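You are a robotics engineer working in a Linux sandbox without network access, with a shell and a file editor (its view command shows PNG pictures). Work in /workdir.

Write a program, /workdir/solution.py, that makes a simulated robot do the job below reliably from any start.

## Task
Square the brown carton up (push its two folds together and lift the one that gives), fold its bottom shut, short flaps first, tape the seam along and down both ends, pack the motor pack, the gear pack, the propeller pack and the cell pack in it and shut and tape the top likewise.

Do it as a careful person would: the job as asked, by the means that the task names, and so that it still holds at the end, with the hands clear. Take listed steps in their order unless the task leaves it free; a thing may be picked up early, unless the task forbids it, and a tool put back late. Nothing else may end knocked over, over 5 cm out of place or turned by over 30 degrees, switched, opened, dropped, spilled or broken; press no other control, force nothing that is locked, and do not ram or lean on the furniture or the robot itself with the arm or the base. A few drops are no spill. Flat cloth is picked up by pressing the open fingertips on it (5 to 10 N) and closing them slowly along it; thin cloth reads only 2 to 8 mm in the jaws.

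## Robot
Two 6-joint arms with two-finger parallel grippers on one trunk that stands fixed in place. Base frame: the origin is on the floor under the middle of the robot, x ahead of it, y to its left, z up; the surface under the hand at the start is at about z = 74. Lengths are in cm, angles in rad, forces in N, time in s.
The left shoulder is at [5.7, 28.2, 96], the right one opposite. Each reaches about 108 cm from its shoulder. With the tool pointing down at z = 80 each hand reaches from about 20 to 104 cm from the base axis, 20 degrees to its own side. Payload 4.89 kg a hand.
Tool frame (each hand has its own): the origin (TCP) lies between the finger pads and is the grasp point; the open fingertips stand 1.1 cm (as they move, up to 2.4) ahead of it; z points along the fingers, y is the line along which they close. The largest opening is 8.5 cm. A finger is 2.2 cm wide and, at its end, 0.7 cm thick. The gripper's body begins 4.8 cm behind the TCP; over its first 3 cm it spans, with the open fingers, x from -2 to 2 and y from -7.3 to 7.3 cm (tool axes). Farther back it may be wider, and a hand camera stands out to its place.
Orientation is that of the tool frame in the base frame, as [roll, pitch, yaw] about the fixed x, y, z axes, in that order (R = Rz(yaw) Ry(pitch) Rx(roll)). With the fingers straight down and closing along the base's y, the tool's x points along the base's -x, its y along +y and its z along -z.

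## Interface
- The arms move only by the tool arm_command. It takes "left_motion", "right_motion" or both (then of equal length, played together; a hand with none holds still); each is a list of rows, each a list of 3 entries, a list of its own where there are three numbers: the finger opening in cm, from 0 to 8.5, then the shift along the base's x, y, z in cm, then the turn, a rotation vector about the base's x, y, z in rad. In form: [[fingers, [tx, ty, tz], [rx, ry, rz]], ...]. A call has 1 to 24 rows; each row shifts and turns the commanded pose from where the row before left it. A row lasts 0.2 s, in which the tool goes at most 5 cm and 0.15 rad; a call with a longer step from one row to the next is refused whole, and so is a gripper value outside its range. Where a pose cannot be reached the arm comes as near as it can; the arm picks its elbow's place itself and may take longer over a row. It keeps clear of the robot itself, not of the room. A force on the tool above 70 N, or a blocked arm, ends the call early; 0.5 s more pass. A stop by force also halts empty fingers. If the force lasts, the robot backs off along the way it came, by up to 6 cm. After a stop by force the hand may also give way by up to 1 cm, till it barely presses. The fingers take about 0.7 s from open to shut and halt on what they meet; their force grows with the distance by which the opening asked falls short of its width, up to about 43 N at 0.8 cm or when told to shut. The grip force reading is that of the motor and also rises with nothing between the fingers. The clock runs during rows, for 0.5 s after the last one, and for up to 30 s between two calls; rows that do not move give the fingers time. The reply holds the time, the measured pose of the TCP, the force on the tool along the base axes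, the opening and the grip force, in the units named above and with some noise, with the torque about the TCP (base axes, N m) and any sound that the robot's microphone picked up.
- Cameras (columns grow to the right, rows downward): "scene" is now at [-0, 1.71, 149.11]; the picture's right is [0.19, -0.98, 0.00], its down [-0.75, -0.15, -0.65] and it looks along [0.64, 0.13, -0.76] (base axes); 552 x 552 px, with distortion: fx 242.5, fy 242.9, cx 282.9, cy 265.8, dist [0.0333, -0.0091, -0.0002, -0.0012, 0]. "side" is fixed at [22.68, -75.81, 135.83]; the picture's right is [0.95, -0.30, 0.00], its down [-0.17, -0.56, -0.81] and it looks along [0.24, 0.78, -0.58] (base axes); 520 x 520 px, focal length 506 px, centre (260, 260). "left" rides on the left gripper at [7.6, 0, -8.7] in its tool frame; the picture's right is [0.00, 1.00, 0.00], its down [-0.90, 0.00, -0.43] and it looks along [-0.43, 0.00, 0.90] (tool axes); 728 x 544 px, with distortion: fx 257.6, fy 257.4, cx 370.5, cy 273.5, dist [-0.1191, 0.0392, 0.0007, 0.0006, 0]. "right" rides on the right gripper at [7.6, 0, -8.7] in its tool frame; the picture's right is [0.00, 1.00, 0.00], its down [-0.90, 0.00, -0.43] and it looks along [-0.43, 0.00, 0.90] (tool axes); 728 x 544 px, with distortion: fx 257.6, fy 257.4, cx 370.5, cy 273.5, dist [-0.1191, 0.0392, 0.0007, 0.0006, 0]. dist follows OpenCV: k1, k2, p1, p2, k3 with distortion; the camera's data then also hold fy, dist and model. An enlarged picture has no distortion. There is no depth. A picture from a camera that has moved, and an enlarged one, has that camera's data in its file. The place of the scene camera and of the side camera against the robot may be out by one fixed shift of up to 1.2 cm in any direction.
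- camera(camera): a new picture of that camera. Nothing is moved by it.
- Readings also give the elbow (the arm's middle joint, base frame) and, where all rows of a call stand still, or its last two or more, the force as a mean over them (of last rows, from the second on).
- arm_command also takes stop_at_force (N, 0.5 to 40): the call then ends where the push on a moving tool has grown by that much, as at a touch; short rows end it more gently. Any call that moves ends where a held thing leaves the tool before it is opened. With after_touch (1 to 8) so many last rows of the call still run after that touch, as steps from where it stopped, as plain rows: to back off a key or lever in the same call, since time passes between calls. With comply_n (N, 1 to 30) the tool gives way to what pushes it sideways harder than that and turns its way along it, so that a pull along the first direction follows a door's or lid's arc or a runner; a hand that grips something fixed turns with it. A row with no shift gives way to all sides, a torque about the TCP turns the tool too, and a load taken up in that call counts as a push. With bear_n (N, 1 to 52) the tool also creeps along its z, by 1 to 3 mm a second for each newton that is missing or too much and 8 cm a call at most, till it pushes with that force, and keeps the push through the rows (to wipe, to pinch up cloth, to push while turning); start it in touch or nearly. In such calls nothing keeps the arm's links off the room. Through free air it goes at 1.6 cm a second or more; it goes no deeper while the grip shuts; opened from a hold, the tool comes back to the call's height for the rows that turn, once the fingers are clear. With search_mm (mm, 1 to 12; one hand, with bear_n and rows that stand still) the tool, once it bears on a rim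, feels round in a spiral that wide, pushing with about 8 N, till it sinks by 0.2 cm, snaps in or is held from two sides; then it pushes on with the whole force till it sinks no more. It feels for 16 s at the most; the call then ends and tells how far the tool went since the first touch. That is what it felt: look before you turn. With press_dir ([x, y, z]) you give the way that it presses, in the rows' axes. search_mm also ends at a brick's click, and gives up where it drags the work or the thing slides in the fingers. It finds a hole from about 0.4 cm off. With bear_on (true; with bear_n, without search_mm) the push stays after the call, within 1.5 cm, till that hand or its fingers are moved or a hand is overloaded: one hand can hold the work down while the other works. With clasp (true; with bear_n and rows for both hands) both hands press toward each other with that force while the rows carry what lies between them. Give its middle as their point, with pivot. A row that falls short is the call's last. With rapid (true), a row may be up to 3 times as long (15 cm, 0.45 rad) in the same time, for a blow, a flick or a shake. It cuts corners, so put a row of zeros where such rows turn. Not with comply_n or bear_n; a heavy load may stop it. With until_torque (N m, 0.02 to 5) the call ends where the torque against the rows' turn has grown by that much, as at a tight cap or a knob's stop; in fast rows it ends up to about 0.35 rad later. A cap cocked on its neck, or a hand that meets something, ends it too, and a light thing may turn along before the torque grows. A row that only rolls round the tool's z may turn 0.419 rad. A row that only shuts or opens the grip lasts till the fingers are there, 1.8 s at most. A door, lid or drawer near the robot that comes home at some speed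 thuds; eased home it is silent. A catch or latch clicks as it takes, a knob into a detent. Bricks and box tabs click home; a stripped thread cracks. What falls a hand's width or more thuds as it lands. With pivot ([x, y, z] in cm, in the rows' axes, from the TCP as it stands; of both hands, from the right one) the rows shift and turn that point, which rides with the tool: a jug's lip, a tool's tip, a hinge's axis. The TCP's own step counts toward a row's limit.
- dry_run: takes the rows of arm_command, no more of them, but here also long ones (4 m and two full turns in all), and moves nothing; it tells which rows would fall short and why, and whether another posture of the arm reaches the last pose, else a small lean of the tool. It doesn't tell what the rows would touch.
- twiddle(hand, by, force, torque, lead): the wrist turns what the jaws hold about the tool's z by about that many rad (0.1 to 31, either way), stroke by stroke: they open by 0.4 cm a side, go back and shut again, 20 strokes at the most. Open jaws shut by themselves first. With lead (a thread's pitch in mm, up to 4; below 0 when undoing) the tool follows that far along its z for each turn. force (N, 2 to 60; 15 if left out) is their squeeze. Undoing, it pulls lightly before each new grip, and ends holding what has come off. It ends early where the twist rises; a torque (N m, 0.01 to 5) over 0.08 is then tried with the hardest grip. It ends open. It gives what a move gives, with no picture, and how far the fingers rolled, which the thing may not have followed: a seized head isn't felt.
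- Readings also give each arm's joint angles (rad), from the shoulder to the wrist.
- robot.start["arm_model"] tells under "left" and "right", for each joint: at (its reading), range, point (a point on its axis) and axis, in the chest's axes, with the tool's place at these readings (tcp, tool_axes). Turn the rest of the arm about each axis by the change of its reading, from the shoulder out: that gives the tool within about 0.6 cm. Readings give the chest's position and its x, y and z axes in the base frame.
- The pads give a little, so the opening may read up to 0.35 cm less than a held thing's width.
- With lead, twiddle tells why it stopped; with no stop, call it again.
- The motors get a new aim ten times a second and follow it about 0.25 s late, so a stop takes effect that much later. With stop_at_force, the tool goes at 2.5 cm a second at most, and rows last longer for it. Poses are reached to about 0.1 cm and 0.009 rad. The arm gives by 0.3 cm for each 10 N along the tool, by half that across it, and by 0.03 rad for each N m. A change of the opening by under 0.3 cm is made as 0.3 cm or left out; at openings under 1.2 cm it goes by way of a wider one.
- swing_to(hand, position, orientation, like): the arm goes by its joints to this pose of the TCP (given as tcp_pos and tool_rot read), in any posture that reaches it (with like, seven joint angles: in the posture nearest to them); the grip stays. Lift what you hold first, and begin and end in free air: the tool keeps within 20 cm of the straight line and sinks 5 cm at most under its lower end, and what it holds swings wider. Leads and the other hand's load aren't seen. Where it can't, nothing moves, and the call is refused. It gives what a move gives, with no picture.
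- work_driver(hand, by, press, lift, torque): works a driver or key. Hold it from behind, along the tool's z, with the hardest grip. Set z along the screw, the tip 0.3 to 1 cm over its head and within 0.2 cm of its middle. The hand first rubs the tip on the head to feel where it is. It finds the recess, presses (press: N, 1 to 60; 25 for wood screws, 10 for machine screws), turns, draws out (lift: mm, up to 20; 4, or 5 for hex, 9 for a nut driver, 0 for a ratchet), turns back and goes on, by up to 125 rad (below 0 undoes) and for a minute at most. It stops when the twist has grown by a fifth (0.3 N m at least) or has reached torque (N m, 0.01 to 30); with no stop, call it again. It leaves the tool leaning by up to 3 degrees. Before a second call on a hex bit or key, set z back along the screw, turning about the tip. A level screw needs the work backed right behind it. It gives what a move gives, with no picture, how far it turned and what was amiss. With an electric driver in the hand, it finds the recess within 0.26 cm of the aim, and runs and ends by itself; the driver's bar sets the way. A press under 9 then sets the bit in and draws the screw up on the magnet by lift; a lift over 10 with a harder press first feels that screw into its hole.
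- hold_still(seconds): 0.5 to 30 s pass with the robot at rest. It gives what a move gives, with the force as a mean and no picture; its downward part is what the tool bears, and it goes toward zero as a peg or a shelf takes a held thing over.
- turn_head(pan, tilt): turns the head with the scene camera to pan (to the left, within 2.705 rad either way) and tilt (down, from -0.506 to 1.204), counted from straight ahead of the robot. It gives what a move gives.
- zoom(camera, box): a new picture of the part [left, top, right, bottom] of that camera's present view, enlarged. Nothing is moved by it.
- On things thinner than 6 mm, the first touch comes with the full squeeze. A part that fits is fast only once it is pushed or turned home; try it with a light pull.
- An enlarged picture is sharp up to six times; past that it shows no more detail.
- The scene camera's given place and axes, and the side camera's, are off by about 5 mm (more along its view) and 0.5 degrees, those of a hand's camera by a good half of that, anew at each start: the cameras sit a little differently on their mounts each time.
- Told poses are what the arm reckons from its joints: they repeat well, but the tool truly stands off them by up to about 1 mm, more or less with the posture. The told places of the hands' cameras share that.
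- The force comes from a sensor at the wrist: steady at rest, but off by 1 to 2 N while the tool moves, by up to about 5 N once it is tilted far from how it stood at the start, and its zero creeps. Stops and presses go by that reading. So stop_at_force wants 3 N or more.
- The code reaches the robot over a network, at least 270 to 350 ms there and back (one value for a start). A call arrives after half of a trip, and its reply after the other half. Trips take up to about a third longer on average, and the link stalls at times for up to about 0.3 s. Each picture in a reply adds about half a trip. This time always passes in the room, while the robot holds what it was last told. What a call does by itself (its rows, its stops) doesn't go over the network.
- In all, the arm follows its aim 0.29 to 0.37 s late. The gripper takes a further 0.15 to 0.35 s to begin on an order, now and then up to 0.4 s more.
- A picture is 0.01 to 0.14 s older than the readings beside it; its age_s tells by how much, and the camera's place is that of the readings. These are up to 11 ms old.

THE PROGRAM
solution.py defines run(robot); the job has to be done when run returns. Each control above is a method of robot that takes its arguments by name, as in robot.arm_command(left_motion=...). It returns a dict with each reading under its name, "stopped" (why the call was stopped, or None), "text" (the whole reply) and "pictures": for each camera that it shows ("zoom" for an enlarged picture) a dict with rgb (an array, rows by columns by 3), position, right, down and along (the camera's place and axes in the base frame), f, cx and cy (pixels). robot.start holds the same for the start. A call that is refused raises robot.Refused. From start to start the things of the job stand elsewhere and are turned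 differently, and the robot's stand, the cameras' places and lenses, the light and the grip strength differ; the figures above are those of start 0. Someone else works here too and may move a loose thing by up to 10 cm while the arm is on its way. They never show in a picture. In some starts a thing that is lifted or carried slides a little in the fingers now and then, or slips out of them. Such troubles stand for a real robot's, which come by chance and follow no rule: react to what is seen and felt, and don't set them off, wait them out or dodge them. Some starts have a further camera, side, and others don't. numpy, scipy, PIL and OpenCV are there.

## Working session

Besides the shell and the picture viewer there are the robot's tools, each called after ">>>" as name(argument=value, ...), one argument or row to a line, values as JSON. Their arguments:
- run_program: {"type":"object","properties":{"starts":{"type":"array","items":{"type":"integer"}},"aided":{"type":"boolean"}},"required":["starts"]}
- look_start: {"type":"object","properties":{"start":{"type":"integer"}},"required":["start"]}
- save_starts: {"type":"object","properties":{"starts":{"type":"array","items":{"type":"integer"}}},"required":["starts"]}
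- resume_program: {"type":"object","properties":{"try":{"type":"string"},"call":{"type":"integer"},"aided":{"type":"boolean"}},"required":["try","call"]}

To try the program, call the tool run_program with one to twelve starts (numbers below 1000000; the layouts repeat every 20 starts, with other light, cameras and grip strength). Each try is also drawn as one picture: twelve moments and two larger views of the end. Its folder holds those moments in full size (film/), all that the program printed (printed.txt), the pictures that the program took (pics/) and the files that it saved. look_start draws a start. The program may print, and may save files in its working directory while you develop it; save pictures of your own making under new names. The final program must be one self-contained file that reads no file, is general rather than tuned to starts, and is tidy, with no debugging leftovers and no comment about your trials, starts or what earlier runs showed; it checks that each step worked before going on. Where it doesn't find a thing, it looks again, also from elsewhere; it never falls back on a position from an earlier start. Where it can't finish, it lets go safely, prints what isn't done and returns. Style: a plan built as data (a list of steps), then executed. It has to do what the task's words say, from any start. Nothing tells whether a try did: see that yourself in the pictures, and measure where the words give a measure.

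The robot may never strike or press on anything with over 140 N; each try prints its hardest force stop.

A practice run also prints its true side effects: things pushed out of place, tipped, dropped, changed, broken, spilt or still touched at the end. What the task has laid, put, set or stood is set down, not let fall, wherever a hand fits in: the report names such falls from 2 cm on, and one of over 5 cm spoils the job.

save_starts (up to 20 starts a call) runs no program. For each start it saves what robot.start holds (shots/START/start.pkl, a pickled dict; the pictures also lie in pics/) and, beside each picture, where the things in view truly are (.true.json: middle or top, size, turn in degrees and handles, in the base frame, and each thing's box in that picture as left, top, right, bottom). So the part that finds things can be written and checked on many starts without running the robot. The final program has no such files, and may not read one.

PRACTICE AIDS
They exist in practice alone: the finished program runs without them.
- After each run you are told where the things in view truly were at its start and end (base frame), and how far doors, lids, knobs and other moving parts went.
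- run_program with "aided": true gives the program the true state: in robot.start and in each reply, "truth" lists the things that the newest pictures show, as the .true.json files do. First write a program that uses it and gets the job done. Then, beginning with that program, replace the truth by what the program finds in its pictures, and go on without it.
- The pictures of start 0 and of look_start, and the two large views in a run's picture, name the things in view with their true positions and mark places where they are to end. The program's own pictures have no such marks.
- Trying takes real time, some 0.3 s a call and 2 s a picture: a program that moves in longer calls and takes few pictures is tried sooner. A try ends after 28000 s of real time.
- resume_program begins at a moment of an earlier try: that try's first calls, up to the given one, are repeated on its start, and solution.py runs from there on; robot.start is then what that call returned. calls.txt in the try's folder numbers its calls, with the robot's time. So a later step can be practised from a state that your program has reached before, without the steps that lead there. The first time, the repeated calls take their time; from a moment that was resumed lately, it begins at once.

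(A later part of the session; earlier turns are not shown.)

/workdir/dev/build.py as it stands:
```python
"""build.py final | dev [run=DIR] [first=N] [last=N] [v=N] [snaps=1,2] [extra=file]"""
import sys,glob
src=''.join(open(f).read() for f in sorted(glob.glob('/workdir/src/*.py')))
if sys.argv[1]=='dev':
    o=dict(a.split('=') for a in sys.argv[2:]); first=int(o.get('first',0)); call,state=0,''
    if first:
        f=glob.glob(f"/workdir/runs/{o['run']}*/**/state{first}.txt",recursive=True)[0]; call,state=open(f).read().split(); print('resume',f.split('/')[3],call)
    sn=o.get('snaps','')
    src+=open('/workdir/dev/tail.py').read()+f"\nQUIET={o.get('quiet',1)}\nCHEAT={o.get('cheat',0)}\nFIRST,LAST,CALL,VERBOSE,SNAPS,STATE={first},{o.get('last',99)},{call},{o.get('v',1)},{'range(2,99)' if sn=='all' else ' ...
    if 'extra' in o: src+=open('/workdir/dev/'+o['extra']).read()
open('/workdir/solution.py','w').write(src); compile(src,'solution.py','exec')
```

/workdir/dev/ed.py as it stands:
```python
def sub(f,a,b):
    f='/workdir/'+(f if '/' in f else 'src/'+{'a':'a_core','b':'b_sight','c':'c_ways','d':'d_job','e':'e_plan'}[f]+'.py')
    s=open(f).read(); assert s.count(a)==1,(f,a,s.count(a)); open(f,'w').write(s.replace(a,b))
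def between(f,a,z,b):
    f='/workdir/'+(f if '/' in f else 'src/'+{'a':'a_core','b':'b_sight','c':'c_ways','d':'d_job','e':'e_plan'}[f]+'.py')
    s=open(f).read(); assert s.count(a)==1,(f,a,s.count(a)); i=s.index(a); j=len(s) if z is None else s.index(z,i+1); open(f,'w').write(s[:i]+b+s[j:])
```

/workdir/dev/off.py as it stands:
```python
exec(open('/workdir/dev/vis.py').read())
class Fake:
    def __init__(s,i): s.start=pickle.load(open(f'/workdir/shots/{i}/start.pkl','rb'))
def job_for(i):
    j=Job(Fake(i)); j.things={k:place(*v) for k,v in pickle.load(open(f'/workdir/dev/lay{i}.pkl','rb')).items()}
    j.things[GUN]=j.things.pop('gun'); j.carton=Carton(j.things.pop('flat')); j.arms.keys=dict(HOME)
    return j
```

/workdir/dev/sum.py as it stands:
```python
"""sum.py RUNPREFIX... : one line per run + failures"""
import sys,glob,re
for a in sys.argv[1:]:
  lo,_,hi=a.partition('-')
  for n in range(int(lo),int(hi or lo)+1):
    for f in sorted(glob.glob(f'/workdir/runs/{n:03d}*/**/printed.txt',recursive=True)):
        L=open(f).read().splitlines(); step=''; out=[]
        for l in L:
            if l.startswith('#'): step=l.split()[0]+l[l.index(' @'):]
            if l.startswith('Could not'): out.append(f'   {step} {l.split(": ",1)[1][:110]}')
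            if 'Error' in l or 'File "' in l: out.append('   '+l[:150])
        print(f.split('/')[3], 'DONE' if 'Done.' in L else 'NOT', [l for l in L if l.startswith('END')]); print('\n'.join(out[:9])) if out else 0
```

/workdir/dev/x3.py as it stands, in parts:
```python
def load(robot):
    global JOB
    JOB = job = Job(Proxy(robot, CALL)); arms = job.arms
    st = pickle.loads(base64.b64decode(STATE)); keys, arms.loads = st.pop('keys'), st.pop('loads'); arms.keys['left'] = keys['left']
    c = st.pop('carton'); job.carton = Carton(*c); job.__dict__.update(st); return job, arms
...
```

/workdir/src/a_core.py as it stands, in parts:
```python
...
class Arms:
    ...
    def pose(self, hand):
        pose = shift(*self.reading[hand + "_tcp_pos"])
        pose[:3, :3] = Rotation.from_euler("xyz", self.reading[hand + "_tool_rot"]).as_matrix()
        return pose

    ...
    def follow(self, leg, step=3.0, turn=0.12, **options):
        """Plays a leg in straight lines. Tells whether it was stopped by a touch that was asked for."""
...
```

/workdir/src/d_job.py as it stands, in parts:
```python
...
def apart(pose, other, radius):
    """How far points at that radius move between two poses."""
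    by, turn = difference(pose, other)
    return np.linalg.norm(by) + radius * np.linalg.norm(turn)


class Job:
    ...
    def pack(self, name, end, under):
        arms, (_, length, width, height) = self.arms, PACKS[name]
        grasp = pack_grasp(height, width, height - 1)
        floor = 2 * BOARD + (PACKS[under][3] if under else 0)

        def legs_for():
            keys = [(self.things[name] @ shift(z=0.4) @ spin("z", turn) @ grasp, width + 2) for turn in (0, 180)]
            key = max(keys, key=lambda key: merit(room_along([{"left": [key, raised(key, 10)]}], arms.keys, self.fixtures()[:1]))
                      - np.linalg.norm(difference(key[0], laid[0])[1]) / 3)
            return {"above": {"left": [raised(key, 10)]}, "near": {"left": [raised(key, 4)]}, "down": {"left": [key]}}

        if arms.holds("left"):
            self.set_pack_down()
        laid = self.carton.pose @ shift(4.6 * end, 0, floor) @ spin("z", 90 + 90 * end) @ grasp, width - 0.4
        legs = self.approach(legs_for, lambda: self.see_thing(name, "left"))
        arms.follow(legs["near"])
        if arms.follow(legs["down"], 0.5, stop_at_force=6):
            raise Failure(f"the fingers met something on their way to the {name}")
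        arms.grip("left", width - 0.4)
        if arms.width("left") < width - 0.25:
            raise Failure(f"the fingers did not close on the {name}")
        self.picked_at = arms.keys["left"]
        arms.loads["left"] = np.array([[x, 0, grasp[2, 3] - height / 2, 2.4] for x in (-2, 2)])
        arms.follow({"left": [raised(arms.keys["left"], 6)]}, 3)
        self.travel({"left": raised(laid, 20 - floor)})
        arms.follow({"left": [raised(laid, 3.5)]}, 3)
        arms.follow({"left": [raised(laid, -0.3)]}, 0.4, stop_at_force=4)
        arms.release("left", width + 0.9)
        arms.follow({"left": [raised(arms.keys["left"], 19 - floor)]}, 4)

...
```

```bash
cd /workdir; python3 dev/sum.py 50-59; cat dev/g8.py; python3 - <<'E'
import pickle,numpy as np
np.set_printoptions(precision=0,suppress=True)
for i in range(20):
    d=pickle.load(open(f'/workdir/dev/lay{i}.pkl','rb')); print(i,{k:np.array(v) for k,v in d.items()})
E
```

```text
050_start8 NOT []
051_start8 NOT ['END @227 531s']
052_start8 NOT ['END @327 720s']
   #23 @269 626s the tape did not stick to the flaps.
   #22 @312 695s the gun does not sit in the fingers as it should.
   #22 @316 703s the gun does not sit in the fingers as it should.
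   #22 @320 710s the gun does not sit in the fingers as it should.
   #22 @324 717s the gun does not sit in the fingers as it should.
053_start8 NOT ['END @305 674s']
054_start0 NOT ['END @127 282s']
   #7 @73 172s the right hand fell short of its way.
   #6 @84 195s the carton is not to be seen as it should be.
   #6 @94 214s the carton is not to be seen as it should be.
   #6 @104 235s the carton is not to be seen as it should be.
   #6 @114 256s the carton is not to be seen as it should be.
054_start1 NOT ['END @105 236s']
   #6 @54 139s the left hand found nothing firm to press on.
   #6 @72 173s the carton is not to be seen as it should be.
   #6 @82 191s the carton is not to be seen as it should be.
   #6 @92 210s the carton is not to be seen as it should be.
054_start3 DONE ['END @340 733s']
054_start4 NOT ['END @266 572s']
   #18 @216 460s what the left hand held has slipped out.
   #18 @227 488s the gear pack is not to be seen.
   #18 @239 515s the gear pack is not to be seen.
   #18 @251 540s the gear pack is not to be seen.
054_start5 NOT ['END @468 938s']
   #24 @277 612s the roller found nothing firm to bear on.
   #24 @344 724s the tape did not stick to the flaps.
   #24 @390 803s the roller found nothing firm to bear on.
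   #24 @428 870s the tape did not stick to the flaps.
054_start6 NOT ['END @153 326s']
   #7 @59 143s the right hand fell short of its way.
   #7 @91 210s the right hand fell short of its way.
   #6 @107 242s the carton is not to be seen as it should be.
   #6 @120 264s the carton is not to be seen as it should be.
   #6 @130 284s the carton is not to be seen as it should be.
   #6 @140 303s the carton is not to be seen as it should be.
054_start7 NOT ['END @113 253s']
   #7 @60 146s the left hand fell short of its way.
   #6 @70 167s the carton is not to be seen as it should be.
   #6 @80 187s the carton is not to be seen as it should be.
   #6 @90 207s the carton is not to be seen as it should be.
   #6 @100 228s the carton is not to be seen as it should be.
054_start9 NOT ['END @396 858s']
   #24 @271 609s the roller found nothing firm to bear on.
   #24 @340 730s what the right hand held has slipped out.
   #23 @344 739s the tape gun is not to be seen.
   #23 @357 771s the tape gun is not to be seen.
   #23 @369 799s the tape gun is not to be seen.
   #23 @381 826s the tape gun is not to be seen.
055_start17 NOT []
056_start5 NOT ['END @543 804s']
   #24 @428 613s the left hand fell short of its way.
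   #24 @451 666s the tape did not stick to the flaps.
057_start1 NOT ['END @80 196s']
058_start0 NOT ['END @399 881s']
   #28 @308 714s the tape is missing on the right end.
   #27 @375 842s what the right hand held has slipped out.
   #27 @379 851s the right hand fell short of its way.
   #27 @386 866s the right hand fell short of its way.
   #27 @391 872s the right hand fell short of its way.
058_start10 DONE ['END @360 796s']
   #26 @258 607s the tape did not stick to the flaps.
058_start11 NOT ['END @84 228s']
   #4 @32 88s the carton is not to be seen as it should be.
   #4 @45 122s the carton is not to be seen as it should be.
   #4 @57 157s the carton is not to be seen as it should be.
   #4 @69 190s the carton is not to be seen as it should be.
058_start12 DONE ['END @314 756s']
058_start13 DONE ['END @330 775s']
   #18 @184 430s what the left hand held has slipped out.
058_start14 NOT ['END @405 789s']
   #12 @129 280s the tape is missing on the left seam.
   #10 @147 316s the right hand fell short of its way.
   #12 @238 490s the tape is missing on the left seam.
   #12 @317 631s the tape is missing on the left seam.
   #12 @395 770s the tape is missing on the left seam.
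058_start15 DONE ['END @332 767s']
   #19 @188 449s the fingers met something on their way to the gear pack.
058_start16 DONE ['END @318 717s']
058_start17 DONE ['END @357 782s']
   #26 @257 597s the tape did not stick to the flaps.
058_start18 DONE ['END @318 714s']
058_start19 NOT ['END @309 645s']
   #9 @72 181s the right hand fell short of its way.
   #10 @92 234s the tape did not take hold on the carton's end.
   #9 @147 330s the right hand fell short of its way.
   #10 @167 385s the roller found nothing firm to bear on.
   #8 @186 417s a move was stopped in row 14 (right hand): the force on the tool passed its limit at 92 N (the readings are fr
   #10 @213 479s the roller found nothing firm to bear on.
   #10 @287 608s the roller found nothing firm to bear on.
058_start7 NOT ['END @662 1413s']
   #12 @128 290s the tape is missing on the right end.
   #19 @267 596s the fingers met something on their way to the gear pack.
   #27 @396 877s what the right hand held has slipped out.
   #28 @421 934s the tape is missing on the right end.
   #28 @497 1084s the tape is missing on the right end.
   #28 @574 1235s the tape is missing on the right end.
   #28 @650 1386s the tape is missing on the right end.
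059_start10 NOT ['END @289 647s']
exec(open('/workdir/dev/off.py').read())
from multiprocessing import Pool
import re
def one(i):
    j=job_for(i); t=time.time()
    o=f'{i:2d}'
    for h,yaw in ((BOTTOM_UP,52),(UPRIGHT,57)):
        s,r=search(lambda *s:j.working_room(h,*s),(49,-21,yaw,*USUAL_GUN),(8,10,15,*GUN_SPREAD)); R=j.working_room(h,*s); o+=f' {s[:4].round(0)} '+' '.join(f'{R[k]:.1f}@{k}' for k in np.argsort(R)[:2])
    s2,r2=search(j.turning_room,(*s[:2],92,*USUAL_GRIPS*2),(7,9,15,*GRIP_SPREAD*2),10); o+=f' turn{s2[:3].round(0)} {r2:.1f}@{j.turning_room(*s2).argmin()}'
    return re.sub(r'\.(?=[ \]])','',re.sub(' +',' ',o))
for o in Pool(2).imap(one,[int(a) for a in sys.argv[1:]] or range(20)): print(o)
0 {'flat': array([ 38., -19.,  61.]), 'tray': array([55., 21., 28.]), 'leaflet': array([ 67., -17.,  -2.]), 'gun': array([ 35., -50.,  -9.]), 'edge': array([22., -1., -0.]), 'motor pack': array([ 53.,  14., 118.]), 'gear pack': array([ 61.,  18., 118.]), 'propeller pack': array([ 48.,  24., 118.]), 'cell pack': array([ 56.,  28., 118.])}
1 {'flat': array([ 48.,  -6., 105.]), 'tray': array([48., 31., 21.]), 'leaflet': array([73., -9., 17.]), 'gun': array([ 43., -53.,  16.]), 'edge': array([ 32., -17.,   0.]), 'motor pack': array([ 46.,  24., 111.]), 'gear pack': array([ 55.,  27., 111.]), 'propeller pack': array([ 42.,  35., 111.]), 'cell pack': array([ 50.,  38., 111.])}
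2 {'flat': array([ 83., -18., 168.]), 'tray': array([  60.,    9., -167.]), 'leaflet': array([107.,  -4.,  48.]), 'gun': array([108., -42.,  17.]), 'edge': array([ 60., -27.,  45.]), 'motor pack': array([ 63.,  16., -77.]), 'gear pack': array([ 54.,  14., -77.]), 'propeller pack': array([ 66.,   4., -77.]), 'cell pack': array([ 57.,   2., -77.])}
3 {'flat': array([ 51., -21.,  98.]), 'tray': array([ 53.,  18., -74.]), 'leaflet': array([81., -5., -2.]), 'gun': array([ 47., -57.,  16.]), 'edge': array([ 34., -22.,   0.]), 'motor pack': array([  59.,   16., -164.]), 'gear pack': array([  56.,   25., -164.]), 'propeller pack': array([  47.,   13., -164.]), 'cell pack': array([  45.,   22., -164.])}
4 {'flat': array([ 52., -15.,  65.]), 'tray': array([  63.,   28., -132.]), 'leaflet': array([ 74., -12.,  -4.]), 'gun': array([ 57., -47.,  -0.]), 'edge': array([32., -8., -0.]), 'motor pack': array([ 62.,  35., -42.]), 'gear pack': array([ 55.,  28., -42.]), 'propeller pack': array([ 70.,  27., -42.]), 'cell pack': array([ 64.,  20., -42.])}
5 {'flat': array([ 47., -27.,  93.]), 'tray': array([  52.,   11., -105.]), 'leaflet': array([ 73., -20.,   8.]), 'gun': array([ 44., -61., -25.]), 'edge': array([33., -4., -0.]), 'motor pack': array([ 47.,  16., -15.]), 'gear pack': array([ 45.,   8., -15.]), 'propeller pack': array([ 59.,  13., -15.]), 'cell pack': array([ 57.,   5., -15.])}
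6 {'flat': array([ 59., -37.,  79.]), 'tray': array([  62.,    5., -172.]), 'leaflet': array([ 90., -24.,  -7.]), 'gun': array([ 55., -68., -16.]), 'edge': array([ 39., -18.,   0.]), 'motor pack': array([ 65.,  11., -82.]), 'gear pack': array([ 56.,  10., -82.]), 'propeller pack': array([ 67.,  -1., -82.]), 'cell pack': array([ 58.,  -2., -82.])}
7 {'flat': array([ 40., -28.,  90.]), 'tray': array([  50.,   11., -144.]), 'leaflet': array([ 61., -28.,   0.]), 'gun': array([ 36., -61.,   0.]), 'edge': array([22., -2.,  0.]), 'motor pack': array([ 50.,  19., -54.]), 'gear pack': array([ 43.,  13., -54.]), 'propeller pack': array([ 57.,   9., -54.]), 'cell pack': array([ 50.,   4., -54.])}
8 {'flat': array([ 49., -21.,  89.]), 'tray': array([  60.,   14., -110.]), 'leaflet': array([ 75., -23.,  -6.]), 'gun': array([ 54., -59., -19.]), 'edge': array([34.,  0., -0.]), 'motor pack': array([ 56.,  20., -20.]), 'gear pack': array([ 53.,  11., -20.]), 'propeller pack': array([ 67.,  16., -20.]), 'cell pack': array([ 64.,   7., -20.])}
9 {'flat': array([ 52., -24.,  97.]), 'tray': array([55., 10., 70.]), 'leaflet': array([ 74., -22.,  -1.]), 'gun': array([ 49., -69.,  25.]), 'edge': array([28., -5.,  0.]), 'motor pack': array([ 59.,   3., 160.]), 'gear pack': array([ 62.,  12., 160.]), 'propeller pack': array([ 48.,   8., 160.]), 'cell pack': array([ 51.,  16., 160.])}
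10 {'flat': array([ 53., -17.,  98.]), 'tray': array([ 60.,  21., -41.]), 'leaflet': array([ 86.,  -5., -23.]), 'gun': array([ 61., -57.,   3.]), 'edge': array([ 36., -26.,   0.]), 'motor pack': array([53., 19., 49.]), 'gear pack': array([60., 13., 49.]), 'propeller pack': array([61., 28., 49.]), 'cell pack': array([67., 22., 49.])}
11 {'flat': array([ 53., -36.,  90.]), 'tray': array([ 65.,   6., 153.]), 'leaflet': array([ 66., -33.,   2.]), 'gun': array([ 44., -68.,  11.]), 'edge': array([ 32., -11.,   1.]), 'motor pack': array([  72.,    9., -117.]), 'gear pack': array([  64.,   13., -117.]), 'propeller pack': array([  66.,   -1., -117.]), 'cell pack': array([  58.,    3., -117.])}
12 {'flat': array([ 53., -35.,  69.]), 'tray': array([64.,  5.,  2.]), 'leaflet': array([ 76., -29., -11.]), 'gun': array([ 44., -65.,   5.]), 'edge': array([ 32., -10.,   0.]), 'motor pack': array([60., -1., 92.]), 'gear pack': array([68., -0., 92.]), 'propeller pack': array([59., 11., 92.]), 'cell pack': array([68., 12., 92.])}
13 {'flat': array([ 48., -32.,  90.]), 'tray': array([ 45.,  12., -63.]), 'leaflet': array([ 71., -25.,   7.]), 'gun': array([ 38., -54., -17.]), 'edge': array([ 28., -32.,   1.]), 'motor pack': array([36., 12., 27.]), 'gear pack': array([41.,  4., 27.]), 'propeller pack': array([47., 18., 27.]), 'cell pack': array([51., 10., 27.])}
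14 {'flat': array([ 47., -29.,  97.]), 'tray': array([53.,  9., 46.]), 'leaflet': array([ 81., -17.,  20.]), 'gun': array([ 44., -63.,   1.]), 'edge': array([ 33., -19.,   1.]), 'motor pack': array([ 54.,   2., 136.]), 'gear pack': array([ 61.,   8., 136.]), 'propeller pack': array([ 46.,  10., 136.]), 'cell pack': array([ 52.,  16., 136.])}
15 {'flat': array([ 49., -28.,  96.]), 'tray': array([54.,  8., 81.]), 'leaflet': array([ 80., -19.,   6.]), 'gun': array([ 56., -60., -12.]), 'edge': array([31., -8., -0.]), 'motor pack': array([ 59.,   3., 171.]), 'gear pack': array([ 60.,  12., 171.]), 'propeller pack': array([ 47.,   5., 171.]), 'cell pack': array([ 49.,  14., 171.])}
16 {'flat': array([ 53., -17., 114.]), 'tray': array([51., 21., 69.]), 'leaflet': array([ 79.,   0., -10.]), 'gun': array([ 52., -45.,  -2.]), 'edge': array([ 33., -20.,  -0.]), 'motor pack': array([ 55.,  15., 159.]), 'gear pack': array([ 58.,  23., 159.]), 'propeller pack': array([ 43.,  19., 159.]), 'cell pack': array([ 47.,  28., 159.])}
17 {'flat': array([ 50., -28.,  90.]), 'tray': array([  64.,   14., -168.]), 'leaflet': array([ 71., -28.,   0.]), 'gun': array([ 46., -61.,   0.]), 'edge': array([ 32., -11.,   0.]), 'motor pack': array([ 67.,  20., -78.]), 'gear pack': array([ 58.,  19., -78.]), 'propeller pack': array([ 70.,   9., -78.]), 'cell pack': array([ 61.,   7., -78.])}
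18 {'flat': array([ 46., -25.,  92.]), 'tray': array([46.,  9., 80.]), 'leaflet': array([ 62., -24.,   1.]), 'gun': array([ 45., -68.,  -6.]), 'edge': array([21.,  2.,  1.]), 'motor pack': array([ 51.,   4., 170.]), 'gear pack': array([ 52.,  13., 170.]), 'propeller pack': array([ 39.,   6., 170.]), 'cell pack': array([ 40.,  15., 170.])}
19 {'flat': array([ 56., -17., 108.]), 'tray': array([ 53.,  23., 153.]), 'leaflet': array([75., -2., -4.]), 'gun': array([ 43., -47., -13.]), 'edge': array([ 33., -10.,   0.]), 'motor pack': array([  59.,   26., -117.]), 'gear pack': array([  51.,   31., -117.]), 'propeller pack': array([  54.,   16., -117.]), 'cell pack': array([  46.,   20., -117.])}
```

```bash
cd /workdir; python3 - <<'E'
exec(open('dev/ed.py').read())
sub('d','''        if arms.follow(legs["down"], 0.5, stop_at_force=6):
            raise''','''        if arms.follow(legs["down"], 0.5, stop_at_force=6) and apart(arms.pose("left"), legs["down"]["left"][0][0], 0) > 0.6:
            raise''')
E
grep -n "meet\|met something" src/d_job.py; grep -B6 -A3 "fell short" runs/058_start14/printed.txt | cut -c1-200; python3 dev/build.py dev v=1
```

```text
462:            raise Failure("the fingers met something on their way to the gun's handle")
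573:            raise Failure(f"the fingers met something on their way to the {name}")
  141 see_thing tape gun [41.5 -62.9 -2.1] fit 0.46 err [0.5 0.2 0.1]
  search legs_for [ 21.  -0. -16.] room -1.2 at 13
  145 grasp slide 0.7 turn -0.0 fit 0.84 err [-0.2 0.1 0.0]
#10 tape the bottom @147 316s
  156 grasp slide -0.4 turn -5.7 fit 0.83 err [0.1 0.0 0.0]
  163 snap F[ 0.24  7.76 12.1 ] B[-0.22 -7.56 12.1 ] L[10.72  0.18 12.1 ] R[-10.7    0.02  12.1 ] dyaw 0.1 bbf=90 bw=92 fbf=90 lbf=90 lw=88 rbf=90 rw=88
Could not tape the bottom: the right hand fell short of its way.
#8 see where the bottom's seam lies @164 348s
  167 grasp slide -0.0 turn 16.2 fit 0.03 err [-1.3 -0.0 -1.0]
  169 364s lay_gun_down:1465 r4 l[-1.0 0.2 3.0] R[0.1 -0.3 -1.2]w2.18 STOP row 4 (right hand): the force on the tool changed
```

>>> run_program(
  starts=[20,21,23,24,26,27,28,29,31,34,39,45],
  aided=true,
)

```text
start 20: the program ran to its end; ended at 762 s after 331 calls; force stops 0; side effects: none; picture: runs/060_start20/film.png
truly, at the start (base frame, cm): brown carton middle [42.0, -12.7, 74.2], turned -119.0 degrees; motor pack middle [53.4, 13.5, 75.9], turned 118.0 degrees; brown carton inside top [38.5, -10.8, 81.8], turned -119.0 degrees; gear pack middle [61.4, 17.7, 75.7], turned 118.0 degrees; propeller pack middle [47.8, 24.1, 75.6], turned 118.0 degrees; cell pack middle [55.8, 28.3, 76.0], turned 118.0 degrees; packing tray middle [54.6, 20.9, 74.7], turned 28.0 degrees; carton leaflet middle [76.3, -17.8, 87.3], turned -92.0 degrees; brown carton left top flap middle [50.4, -13.9, 74.8], turned to 0.0 degrees (shut 90.0, open 0.0); brown carton front top flap middle [49.3, -16.7, 74.2], turned to 0.0 degrees (shut 90.0, open 0.0); brown carton back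 top flap middle [42.1, -29.9, 75.1], turned to 0.0 degrees (shut 90.0, open 0.0); brown carton left wall middle [43.4, -10.1, 74.8], turned to 2.0 degrees (shut 90.0, open 0.0); brown carton right top flap middle [40.3, -32.3, 74.4], turned to -0.0 degrees (shut 90.0, open 0.0); brown carton back wall middle [34.7, -25.8, 75.1], turned to 178.0 degrees (shut 90.0, open 0.0); brown carton right wall middle [33.3, -28.4, 74.4], turned to 2.0 degrees (shut 90.0, open 0.0); brown carton left bottom flap middle [36.5, -6.2, 74.8], turned to 0.0 degrees (shut 90.0, open 0.0)
truly, at the end (base frame, cm): brown carton middle [49.4, -18.7, 78.7], turned -110.0 degrees; motor pack middle [44.0, -11.8, 76.2], turned 69.0 degrees; brown carton inside top [42.1, -16.1, 74.8], turned -110.0 degrees; gear pack middle [40.5, -20.8, 76.0], turned 69.0 degrees; propeller pack middle [44.0, -11.7, 78.9], turned 69.0 degrees; cell pack middle [40.5, -20.8, 78.9], turned 69.0 degrees; blue tape gun middle [44.5, -49.2, 76.9], turned -10.0 degrees; brown carton right top flap middle [39.6, -22.8, 82.9], turned to 89.9 degrees (shut 90.0, open 0.0)
truly, parts that move: brown carton left top flap turns from 90 (shut) to 0 (open) degrees: 0 at the start, 0 to 96.1 on the way, 89.9 at the end; brown carton front top flap turns from 90 (shut) to 0 (open) degrees: 0 at the start, -14.6 to 90.3 on the way, 90.2 at the end; brown carton back top flap turns from 90 (shut) to 0 (open) degrees: 0 at the start, 0 to 90.2 on the way, 90.2 at the end; brown carton left wall turns from 90 (shut) to 0 (open) degrees: 2 at the start, 2 to 134.8 on the way, 87.5 at the end; brown carton right top flap turns from 90 (shut) to 0 (open) degrees: -0 at the start, -0 to 96.3 on the way, 89.9 at the end;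 brown carton back wall turns from 90 (shut) to 0 (open) degrees: 178 at the start, 45.2 to 178 on the way, 92.5 at the end; brown carton right wall turns from 90 (shut) to 0 (open) degrees: 2 at the start, 2 to 134.8 on the way, 87.5 at the end; brown carton left bottom flap turns from 90 (shut) to 0 (open) degrees: 0 at the start, 0 to 90 on the way, 89.7 at the end
4 719s move:1055 r2 l[0.3 -0.3 13.2] R[-2.7 -1.6 -0.1]w2.21 [-12.05  -5.8   35.  ] heard: snap, rip
  316 724s move:1055 r7 l[-0.4 -0.4 13.0] R[1.5 -1.4 -2.6]w2.21 [-16.05   4.    55.  ] heard: snap
  317 725s tape:1519 r5 L[-0.7 -1.1 -0.5]w5.73 r[2.6 -0.8 -2.9] STOP row 3 (left hand): the held thing left the tool; 
#27 put the tape gun back after the top @318 726s
  320 grasp slide 0.1 turn 0.3 fit 0.86 err [0.1 0.0 -0.1]
  322 738s lay_gun_down:1473 r4 l[-0.9 -1.4 -0.6] R[0.4 0.6 -2.1]w2.21 STOP row 4 (right hand): the force on the tool changed
  325 see_thing tape gun [34.4 -49.1 -10.5] fit 0.47 err [0.5 -0.0 0.5]
#28 check the top's tape @325 741s
  328 carton 3,4 moved [0.2 -0.2 -0.7] fit 0.45 err [0.3 -0.3 -0.2] bbf=90 btf=90 bw=92 fbf=90 ftf=90 lbf=90 ltf=90 lw=88 rbf=90 rtf=90 rw=88
  330 carton 3,4 moved [-0.3 0.1 -0.0] fit 0.35 err [-0.2 -0.1 0.5] bbf=90 btf=90 bw=92 fbf=90 ftf=90 lbf=90 ltf=90 lw=88 rbf=90 rtf=90 rw=88
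#29 take the hands clear @330 756s
Done.
END @331 762s

start 21: the program ran to its end; ended at 777 s after 328 calls; force stops 0; side effects: none; picture: runs/060_start21/film.png
truly, at the start (base frame, cm): brown carton middle [46.0, 1.7, 74.2], turned -75.0 degrees; motor pack middle [46.2, 23.9, 75.9], turned 111.0 degrees; brown carton inside top [42.2, 0.7, 81.8], turned -75.0 degrees; gear pack middle [54.6, 27.1, 75.7], turned 111.0 degrees; propeller pack middle [41.9, 35.1, 75.6], turned 111.0 degrees; cell pack middle [50.3, 38.3, 76.0], turned 111.0 degrees; packing tray middle [48.3, 31.1, 74.7], turned 21.0 degrees; brown carton back top flap middle [57.9, -10.7, 75.1], turned to 0.0 degrees (shut 90.0, open 0.0); brown carton back wall middle [49.8, -12.8, 75.1], turned to 178.0 degrees (shut 90.0, open 0.0); brown carton right top flap middle [58.3, -13.7, 74.4], turned to -0.0 degrees (shut 90.0, open 0.0); brown carton right wall middle [50.6, -15.7, 74.4], turned to 2.0 degrees (shut 90.0, open 0.0); brown carton front top flap middle [54.1, 3.8, 74.2], turned to 0.0 degrees (shut 90.0, open 0.0); brown carton back bottom flap middle [41.7, -14.9, 75.1], turned to 0.0 degrees (shut 90.0, open 0.0); brown carton left top flap middle [53.0, 6.6, 74.8], turned to 0.0 degrees (shut 90.0, open 0.0); carton leaflet middle [82.0, -6.5, 87.3], turned -73.0 degrees; brown carton right bottom flap middle [42.8, -17.7, 74.4], turned to -0.0 degrees (shut 90.0, open 0.0)
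truly, at the end (base frame, cm): brown carton middle [57.6, -21.5, 78.7], turned -122.0 degrees; motor pack middle [53.2, -14.2, 76.2], turned 59.0 degrees; brown carton inside top [51.1, -17.5, 74.8], turned -122.0 degrees; gear pack middle [48.5, -21.9, 76.0], turned 59.0 degrees; propeller pack middle [53.2, -14.1, 78.9], turned 59.0 degrees; cell pack middle [48.5, -21.8, 78.9], turned 58.0 degrees
truly, parts that move: brown carton back top flap turns from 90 (shut) to 0 (open) degrees: 0 at the start, 0 to 90.3 on the way, 90.3 at the end; brown carton back wall turns from 90 (shut) to 0 (open) degrees: 178 at the start, 45 to 178 on the way, 92.4 at the end; brown carton right top flap turns from 90 (shut) to 0 (open) degrees: -0 at the start, -0 to 94.8 on the way, 90 at the end; brown carton right wall turns from 90 (shut) to 0 (open) degrees: 2 at the start, 2 to 135 on the way, 87.6 at the end; brown carton front top flap turns from 90 (shut) to 0 (open) degrees: 0 at the start, -16.3 to 90.3 on the way, 90.3 at the end; brown carton back bottom flap turns from 90 (shut) to 0 (open) degrees: 0 at the start, -13.4 to 90.3 on the way, 90 at the end; brown carton left top flap turns from 90 (shut) to 0 (open) degrees: 0 at the start, 0 to 94.9 on the way, 89.9 at the end; brown carton right bottom flap turns from 90 (shut) to 0 (open) degrees: -0 at the start, -0 to 93 on the way, 89.7 at the end
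: rip
  311 733s move:1055 r2 l[-0.3 1.4 11.7] R[-8.3 -0.6 -0.8]w2.20 [-11.89  -5.8   35.  ] heard: snap, rip
  313 737s move:1055 r7 l[-0.7 0.5 11.3] R[-2.1 -0.1 -3.8]w2.20 [-15.89   4.    55.  ] heard: snap
  314 739s tape:1519 r5 L[-1.1 0.7 -3.0]w6.04 r[-1.9 -0.5 -3.9] STOP row 3 (left hand): the held thing left the tool; 
#27 put the tape gun back after the top @315 740s
  317 grasp slide -0.0 turn -1.5 fit 0.51 err [0.1 0.0 -0.6]
  319 751s lay_gun_down:1473 r4 l[-0.9 1.0 -1.9] R[0.6 0.2 -2.7]w2.20 STOP row 4 (right hand): the force on the tool changed
  322 see_thing tape gun [43.9 -52.2 13.6] fit 0.42 err [0.5 0.0 0.4]
#28 check the top's tape @322 755s
  325 carton 3,4 moved [0.1 -0.1 0.3] fit 0.41 err [0.1 -0.1 0.6] bbf=90 btf=90 bw=92 fbf=90 ftf=90 lbf=90 ltf=90 lw=88 rbf=90 rtf=90 rw=88
  327 carton 3,4 moved [-0.2 -0.1 0.0] fit 0.43 err [-0.2 -0.1 0.3] bbf=90 btf=90 bw=92 ftf=90 lbf=90 ltf=90 lw=88 rbf=90 rtf=90 rw=88
#29 take the hands clear @327 770s
Done.
END @328 777s

start 23: the program ran to its end; ended at 732 s after 312 calls; force stops 0; side effects: none; picture: runs/060_start23/film.png
truly, at the start (base frame, cm): brown carton middle [50.4, -13.5, 74.2], turned -82.0 degrees; motor pack middle [58.8, 16.2, 75.9], turned -164.0 degrees; brown carton inside top [46.5, -14.1, 81.8], turned -82.0 degrees; gear pack middle [56.3, 24.9, 75.7], turned -164.0 degrees; propeller pack middle [47.3, 12.9, 75.6], turned -164.0 degrees; cell pack middle [44.8, 21.6, 76.0], turned -164.0 degrees; brown carton back wall middle [52.6, -28.4, 75.1], turned to 178.0 degrees (shut 90.0, open 0.0); brown carton back bottom flap middle [44.4, -29.6, 75.1], turned to 0.0 degrees (shut 90.0, open 0.0); brown carton back top flap middle [60.9, -27.1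, 75.1], turned to 0.0 degrees (shut 90.0, open 0.0); packing tray middle [51.8, 18.9, 74.7], turned 106.0 degrees; brown carton left wall middle [50.0, -10.5, 74.8], turned to 2.0 degrees (shut 90.0, open 0.0); brown carton front bottom flap middle [42.2, -14.8, 74.2], turned to 0.0 degrees (shut 90.0, open 0.0); brown carton left bottom flap middle [42.1, -11.7, 74.8], turned to 0.0 degrees (shut 90.0, open 0.0); brown carton front top flap middle [58.7, -12.3, 74.2], turned to 0.0 degrees (shut 90.0, open 0.0); brown carton left top flap middle [57.9, -9.4, 74.8], turned to 0.0 degrees (shut 90.0, open 0.0); blue tape gun middle [54.3, -52.8, 76.9], turned 15.0 degrees
truly, at the end (base frame, cm): brown carton middle [59.1, -24.0, 78.7], turned -123.0 degrees; motor pack middle [54.9, -15.9, 76.2], turned -123.0 degrees; brown carton inside top [52.6, -19.8, 74.8], turned -123.0 degrees; gear pack middle [50.0, -23.4, 76.0], turned 58.0 degrees; propeller pack middle [55.0, -15.7, 78.9], turned -123.0 degrees; cell pack middle [50.1, -23.3, 78.9], turned 58.0 degrees; brown carton right top flap middle [48.6, -25.7, 82.9], turned to 89.9 degrees (shut 90.0, open 0.0)
truly, parts that move: brown carton back wall turns from 90 (shut) to 0 (open) degrees: 178 at the start, 45 to 178 on the way, 92.4 at the end; brown carton back bottom flap turns from 90 (shut) to 0 (open) degrees: 0 at the start, -13.9 to 90.3 on the way, 90 at the end; brown carton back top flap turns from 90 (shut) to 0 (open) degrees: 0 at the start, 0 to 90.3 on the way, 90.2 at the end; brown carton left wall turns from 90 (shut) to 0 (open) degrees: 2 at the start, 2 to 135 on the way, 87.6 at the end; brown carton front bottom flap turns from 90 (shut) to 0 (open) degrees: 0 at the start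, 0 to 90.3 on the way, 90 at the end; brown carton left bottom flap turns from 90 (shut) to 0 (open) degrees: 0 at the start, 0 to 90 on the way, 89.7 at the end; brown carton front top flap turns from 90 (shut) to 0 (open) degrees: 0 at the start, -15.7 to 90.3 on the way, 90.2 at the end; brown carton left top flap turns from 90 (shut) to 0 (open) degrees: 0 at the start, 0 to 90.9 on the way, 89.9 at the end
p
  295 688s move:1055 r2 l[0.1 -0.5 13.5] R[-7.8 -0.4 -2.7]w2.24 [-11.75  -5.8   35.  ] heard: snap, rip
  297 692s move:1055 r7 l[-0.5 -0.5 13.5] R[-0.2 0.1 -5.2]w2.24 [-15.75   4.    55.  ] heard: snap
  298 694s tape:1519 r5 L[-0.8 -1.6 0.4]w6.02 r[-0.4 0.1 -4.4] STOP row 3 (left hand): the held thing left the tool; 
#27 put the tape gun back after the top @299 695s
  301 grasp slide 0.0 turn 0.9 fit 0.64 err [0.0 0.1 0.1]
  303 706s lay_gun_down:1473 r4 l[-0.6 -1.0 0.5] R[0.4 -0.0 -3.6]w2.21 STOP row 4 (right hand): the force on the tool changed
  306 see_thing tape gun [45.2 -57.1 13.2] fit 0.43 err [0.6 0.0 0.8]
#28 check the top's tape @306 710s
  309 carton 3,4 moved [0.2 0.6 -0.7] fit 0.42 err [0.2 0.3 -1.2] bbf=90 btf=90 bw=92 fbf=90 ftf=90 lbf=90 ltf=90 lw=88 rbf=90 rtf=90 rw=88
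  311 carton 3,4 moved [-0.3 0.1 0.0] fit 0.49 err [-0.3 -0.3 -0.5] bbf=90 btf=90 bw=92 fbf=90 ftf=90 lbf=90 ltf=90 lw=88 rbf=90 rtf=90 rw=88
#29 take the hands clear @311 725s
Done.
END @312 732s

start 24: the program ran to its end; ended at 816 s after 341 calls; force stops 0; side effects: none; picture: runs/060_start24/film.png
truly, at the start (base frame, cm): brown carton middle [54.7, -7.9, 74.2], turned -115.0 degrees; motor pack middle [61.5, 35.1, 75.9], turned -42.0 degrees; brown carton inside top [51.1, -6.2, 81.8], turned -115.0 degrees; gear pack middle [55.4, 28.5, 75.7], turned -42.0 degrees; propeller pack middle [70.4, 27.1, 75.6], turned -42.0 degrees; cell pack middle [64.4, 20.4, 76.0], turned -42.0 degrees; brown carton back wall middle [48.4, -21.5, 75.1], turned to 178.0 degrees (shut 90.0, open 0.0); brown carton back top flap middle [56.0, -25.0, 75.1], turned to 0.0 degrees (shut 90.0, open 0.0); brown carton back bottom flap middle [40.8, -18.0, 75.1], turned to 0.0 degrees (shut 90.0, open 0.0); brown carton front top flap middle [62.3, -11.4, 74.2], turned to 0.0 degrees (shut 90.0, open 0.0); brown carton left wall middle [56.0, -5.2, 74.8], turned to 2.0 degrees (shut 90.0, open 0.0); brown carton left top flap middle [63.2, -8.5, 74.8], turned to 0.0 degrees (shut 90.0, open 0.0); brown carton right bottom flap middle [39.8, -20.9, 74.4], turned to -0.0 degrees (shut 90.0, open 0.0); brown carton front bottom flap middle [47.1, -4.4, 74.2], turned to 0.0 degrees (shut 90.0, open 0.0); brown carton left bottom flap middle [48.7, -1.8, 74.8], turned to 0.0 degrees (shut 90.0, open 0.0); packing tray middle [62.9, 27.8, 74.7], turned -132.0 degrees
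truly, at the end (base frame, cm): brown carton middle [58.1, -22.2, 78.7], turned -123.0 degrees; motor pack middle [53.7, -14.4, 76.2], turned -121.0 degrees; brown carton inside top [51.7, -18.0, 74.8], turned -123.0 degrees; gear pack middle [48.9, -22.3, 76.0], turned -121.0 degrees; propeller pack middle [53.7, -14.4, 78.9], turned -122.0 degrees; cell pack middle [49.0, -22.2, 78.9], turned -121.0 degrees; brown carton right top flap middle [47.7, -23.9, 82.9], turned to 89.9 degrees (shut 90.0, open 0.0)
truly, parts that move: brown carton back wall turns from 90 (shut) to 0 (open) degrees: 178 at the start, 45 to 178 on the way, 92.4 at the end; brown carton back top flap turns from 90 (shut) to 0 (open) degrees: 0 at the start, 0 to 90.1 on the way, 90.1 at the end; brown carton back bottom flap turns from 90 (shut) to 0 (open) degrees: 0 at the start, -13.4 to 90.3 on the way, 90 at the end; brown carton front top flap turns from 90 (shut) to 0 (open) degrees: 0 at the start, -15.7 to 90.3 on the way, 90.2 at the end; brown carton left wall turns from 90 (shut) to 0 (open) degrees: 2 at the start, 2 to 135 on the way, 87.6 at the end; brown carton left top flap turns from 90 (shut) to 0 (open) degrees: 0 at the start, 0 to 91.7 on the way, 89.9 at the end; brown carton right bottom flap turns from 90 (shut) to 0 (open) degrees: -0 at the start, -0 to 92.5 on the way, 89.7 at the end; brown carton front bottom flap turns from 90 (shut) to 0 (open) degrees: 0 at the start, 0 to 90.3 on the way, 90 at the end
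] heard: rip
  324 769s move:1055 r2 l[-1.6 2.9 13.5] R[-1.0 2.9 1.0]w2.20 [-11.83  -5.8   35.  ] heard: snap, rip
  326 774s move:1055 r7 l[-1.6 3.1 13.1] R[4.1 3.5 -2.2]w2.20 [-15.83   4.    55.  ] heard: snap
  327 775s tape:1519 r5 L[-1.9 2.7 -0.5]w6.04 r[4.0 3.1 -2.4] STOP row 3 (left hand): the held thing left the tool; 
#27 put the tape gun back after the top @328 777s
  330 grasp slide 0.1 turn 0.1 fit 0.65 err [-0.0 -0.0 -0.2]
  332 789s lay_gun_down:1473 r4 l[-2.1 1.6 -0.6] R[-2.7 0.4 -2.2]w2.20 STOP row 4 (right hand): the force on the tool changed
  335 see_thing tape gun [56.4 -49.3 4.2] fit 0.45 err [0.5 0.8 -3.2]
#28 check the top's tape @335 792s
  338 carton 3,4 moved [0.2 0.7 0.0] fit 0.42 err [0.1 0.5 -0.2] bbf=90 btf=90 bw=92 fbf=90 ftf=90 lbf=90 ltf=90 lw=88 rbf=90 rw=88
  340 carton 3,4 moved [-0.1 0.1 0.3] fit 0.43 err [-0.2 -0.1 0.1] bbf=90 btf=90 bw=92 fbf=90 ftf=90 lbf=90 ltf=90 lw=88 rbf=90 rtf=90 rw=88
#29 take the hands clear @340 809s
Done.
END @341 816s

start 26: the program ran to its end; ended at 739 s after 314 calls; force stops 0; side effects: none; picture: runs/060_start26/film.png
truly, at the start (base frame, cm): brown carton middle [60.8, -29.4, 74.2], turned -101.0 degrees; motor pack middle [65.4, 11.3, 75.9], turned -82.0 degrees; brown carton inside top [56.9, -28.7, 81.8], turned -101.0 degrees; gear pack middle [56.5, 10.0, 75.7], turned -82.0 degrees; propeller pack middle [67.1, -0.6, 75.6], turned -82.0 degrees; cell pack middle [58.2, -1.9, 76.0], turned -82.0 degrees; packing tray middle [61.8, 4.7, 74.7], turned -172.0 degrees; brown carton back bottom flap middle [49.8, -42.6, 75.1], turned to 0.0 degrees (shut 90.0, open 0.0); brown carton back wall middle [58.0, -44.2, 75.1], turned to 178.0 degrees (shut 90.0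, open 0.0); brown carton front bottom flap middle [52.5, -27.9, 74.2], turned to 0.0 degrees (shut 90.0, open 0.0); brown carton left bottom flap middle [53.5, -25.0, 74.8], turned to 0.0 degrees (shut 90.0, open 0.0); brown carton left wall middle [61.3, -26.5, 74.8], turned to 2.0 degrees (shut 90.0, open 0.0); brown carton back top flap middle [66.3, -45.7, 75.1], turned to 0.0 degrees (shut 90.0, open 0.0); brown carton front top flap middle [69.0, -31.0, 74.2], turned to 0.0 degrees (shut 90.0, open 0.0); brown carton left top flap middle [69.2, -27.9, 74.8], turned to 0.0 degrees (shut 90.0, open 0.0)
truly, at the end (base frame, cm): brown carton middle [61.7, -35.2, 78.7], turned -128.0 degrees; motor pack middle [58.3, -27.1, 76.2], turned -128.0 degrees; brown carton inside top [55.7, -30.5, 74.8], turned -128.0 degrees; gear pack middle [52.6, -34.5, 76.0], turned -127.0 degrees; propeller pack middle [58.2, -27.1, 78.9], turned -128.0 degrees; cell pack middle [52.6, -34.5, 78.9], turned -128.0 degrees; brown carton right top flap middle [51.1, -36.0, 82.9], turned to 90.0 degrees (shut 90.0, open 0.0); brown carton right wall middle [48.8, -39.1, 78.7], turned to 87.6 degrees (shut 90.0, open 0.0); brown carton back top flap middle [52.3, -28.5, 83.3], turned to 90.3 degrees (shut 90.0, open 0.0); brown carton front top flap middle [58.7, -32.9, 83.3], turned to 90.3 degrees (shut 90.0, open 0.0)
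truly, parts that move: brown carton back bottom flap turns from 90 (shut) to 0 (open) degrees: 0 at the start, -13.5 to 90.3 on the way, 90 at the end; brown carton back wall turns from 90 (shut) to 0 (open) degrees: 178 at the start, 45 to 178 on the way, 92.4 at the end; brown carton front bottom flap turns from 90 (shut) to 0 (open) degrees: 0 at the start, 0 to 90.3 on the way, 90 at the end; brown carton left bottom flap turns from 90 (shut) to 0 (open) degrees: 0 at the start, 0 to 90 on the way, 89.7 at the end; brown carton left wall turns from 90 (shut) to 0 (open) degrees: 2 at the start, 2 to 135 on the way, 87.6 at the end; brown carton back top flap turns from 90 (shut) to 0 (open) degrees: 0 at the start, 0 to 90.3 on the way, 90.3 at the end; brown carton front top flap turns from 90 (shut) to 0 (open) degrees: 0 at the start, -14.7 to 90.3 on the way, 90.3 at the end; brown carton left top flap turns from 90 (shut) to 0 (open) degrees: 0 at the start, 0 to 90.7 on the way, 90 at the end
055 r2 l[0.5 0.9 12.6] R[-4.2 -2.3 -1.6]w2.21 [-12.18  -1.2   35.  ] heard: rip
  296 693s move:1055 r2 l[0.6 0.5 12.3] R[-6.9 -2.0 -0.2]w2.21 [-11.81  -2.73  35.  ] heard: rip
  297 694s move:1055 r2 l[0.7 1.4 12.6] R[-7.6 -2.2 0.7]w2.21 [-11.78  -4.27  35.  ] heard: rip
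  298 696s move:1055 r2 l[0.2 1.2 12.9] R[-7.0 -2.1 -0.5]w2.21 [-11.78  -5.8   35.  ] heard: snap, rip
  300 700s move:1055 r7 l[0.2 0.8 12.4] R[-1.6 -1.7 -2.3]w2.21 [-15.78   4.    55.  ] heard: snap
#27 put the tape gun back after the top @301 702s
  303 grasp slide 0.0 turn 0.5 fit 0.68 err [-0.0 -0.0 0.1]
  308 see_thing tape gun [54.0 -68.0 -16.2] fit 0.55 err [0.6 0.1 0.2]
#28 check the top's tape @308 717s
  311 carton 3,4 moved [0.0 0.2 1.0] fit 0.38 err [-0.0 0.2 -0.3] bbf=90 btf=90 bw=92 fbf=90 ftf=90 lbf=90 ltf=90 lw=88
  313 carton 3,4 moved [0.0 0.1 1.0] fit 0.40 err [-0.0 -0.0 -0.3] bbf=90 btf=90 bw=92 fbf=90 ftf=90 lbf=90 ltf=90 lw=88 rtf=90 rw=88
#29 take the hands clear @313 732s
Done.
END @314 739s

start 27: the program ran to its end; ended at 738 s after 321 calls; force stops 0; side effects: none; picture: runs/060_start27/film.png
truly, at the start (base frame, cm): brown carton middle [40.5, -20.0, 74.2], turned -90.0 degrees; motor pack middle [50.3, 18.6, 75.9], turned -54.0 degrees; brown carton inside top [36.5, -20.0, 81.8], turned -90.0 degrees; gear pack middle [43.0, 13.4, 75.7], turned -54.0 degrees; propeller pack middle [57.4, 8.9, 75.6], turned -54.0 degrees; cell pack middle [50.0, 3.6, 76.0], turned -54.0 degrees; brown carton back top flap middle [48.9, -35.0, 75.1], turned to 0.0 degrees (shut 90.0, open 0.0); brown carton back wall middle [40.5, -35.0, 75.1], turned to 178.0 degrees (shut 90.0, open 0.0); packing tray middle [50.2, 11.1, 74.7], turned -144.0 degrees; carton leaflet middle [70.5, -27.5, 87.3], turned -90.0 degrees; brown carton back bottom flap middle [32.1, -35.0, 75.1], turned to 0.0 degrees (shut 90.0, open 0.0); brown carton front top flap middle [48.9, -20.0, 74.2], turned to 0.0 degrees (shut 90.0, open 0.0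); brown carton left top flap middle [48.5, -17.0, 74.8], turned to 0.0 degrees (shut 90.0, open 0.0); blue tape gun middle [45.6, -59.4, 76.9], turned 0.0 degrees; brown carton left wall middle [40.5, -17.0, 74.8], turned to 2.0 degrees (shut 90.0, open 0.0); brown carton front bottom flap middle [32.1, -20.0, 74.2], turned to 0.0 degrees (shut 90.0, open 0.0)
truly, at the end (base frame, cm): brown carton middle [49.3, -25.3, 78.7], turned -119.0 degrees; motor pack middle [44.8, -18.0, 76.2], turned -120.0 degrees; brown carton inside top [42.6, -21.6, 74.8], turned -119.0 degrees; gear pack middle [40.2, -26.0, 76.0], turned -120.0 degrees; propeller pack middle [44.6, -18.3, 78.9], turned 61.0 degrees; cell pack middle [40.2, -26.1, 78.9], turned -120.0 degrees; brown carton right top flap middle [39.0, -27.8, 82.9], turned to 90.0 degrees (shut 90.0, open 0.0); brown carton front top flap middle [46.0, -23.4, 83.3], turned to 90.3 degrees (shut 90.0, open 0.0); brown carton right wall middle [37.3, -31.2, 78.7], turned to 87.6 degrees (shut 90.0, open 0.0)
truly, parts that move: brown carton back top flap turns from 90 (shut) to 0 (open) degrees: 0 at the start, 0 to 90.3 on the way, 90.3 at the end; brown carton back wall turns from 90 (shut) to 0 (open) degrees: 178 at the start, 45 to 178 on the way, 92.4 at the end; brown carton back bottom flap turns from 90 (shut) to 0 (open) degrees: 0 at the start, -12.7 to 90.3 on the way, 90 at the end; brown carton front top flap turns from 90 (shut) to 0 (open) degrees: 0 at the start, -15.6 to 90.3 on the way, 90.3 at the end; brown carton left top flap turns from 90 (shut) to 0 (open) degrees: 0 at the start, 0 to 93.5 on the way, 90 at the end; brown carton left wall turns from 90 (shut) to 0 (open) degrees: 2 at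 the start, 2 to 135 on the way, 87.6 at the end; brown carton front bottom flap turns from 90 (shut) to 0 (open) degrees: 0 at the start, 0 to 90.3 on the way, 90 at the end; brown carton left bottom flap turns from 90 (shut) to 0 (open) degrees: 0 at the start, 0 to 90 on the way, 89.7 at the end
  35.  ] heard: rip
  304 692s move:1055 r2 l[2.2 1.7 15.5] R[-3.7 -1.0 2.1]w2.21 [-11.78  -5.8   35.  ] heard: snap, rip
  306 696s move:1055 r7 l[2.3 1.5 15.9] R[1.1 -1.5 -1.0]w2.21 [-15.78   4.    55.  ] heard: snap
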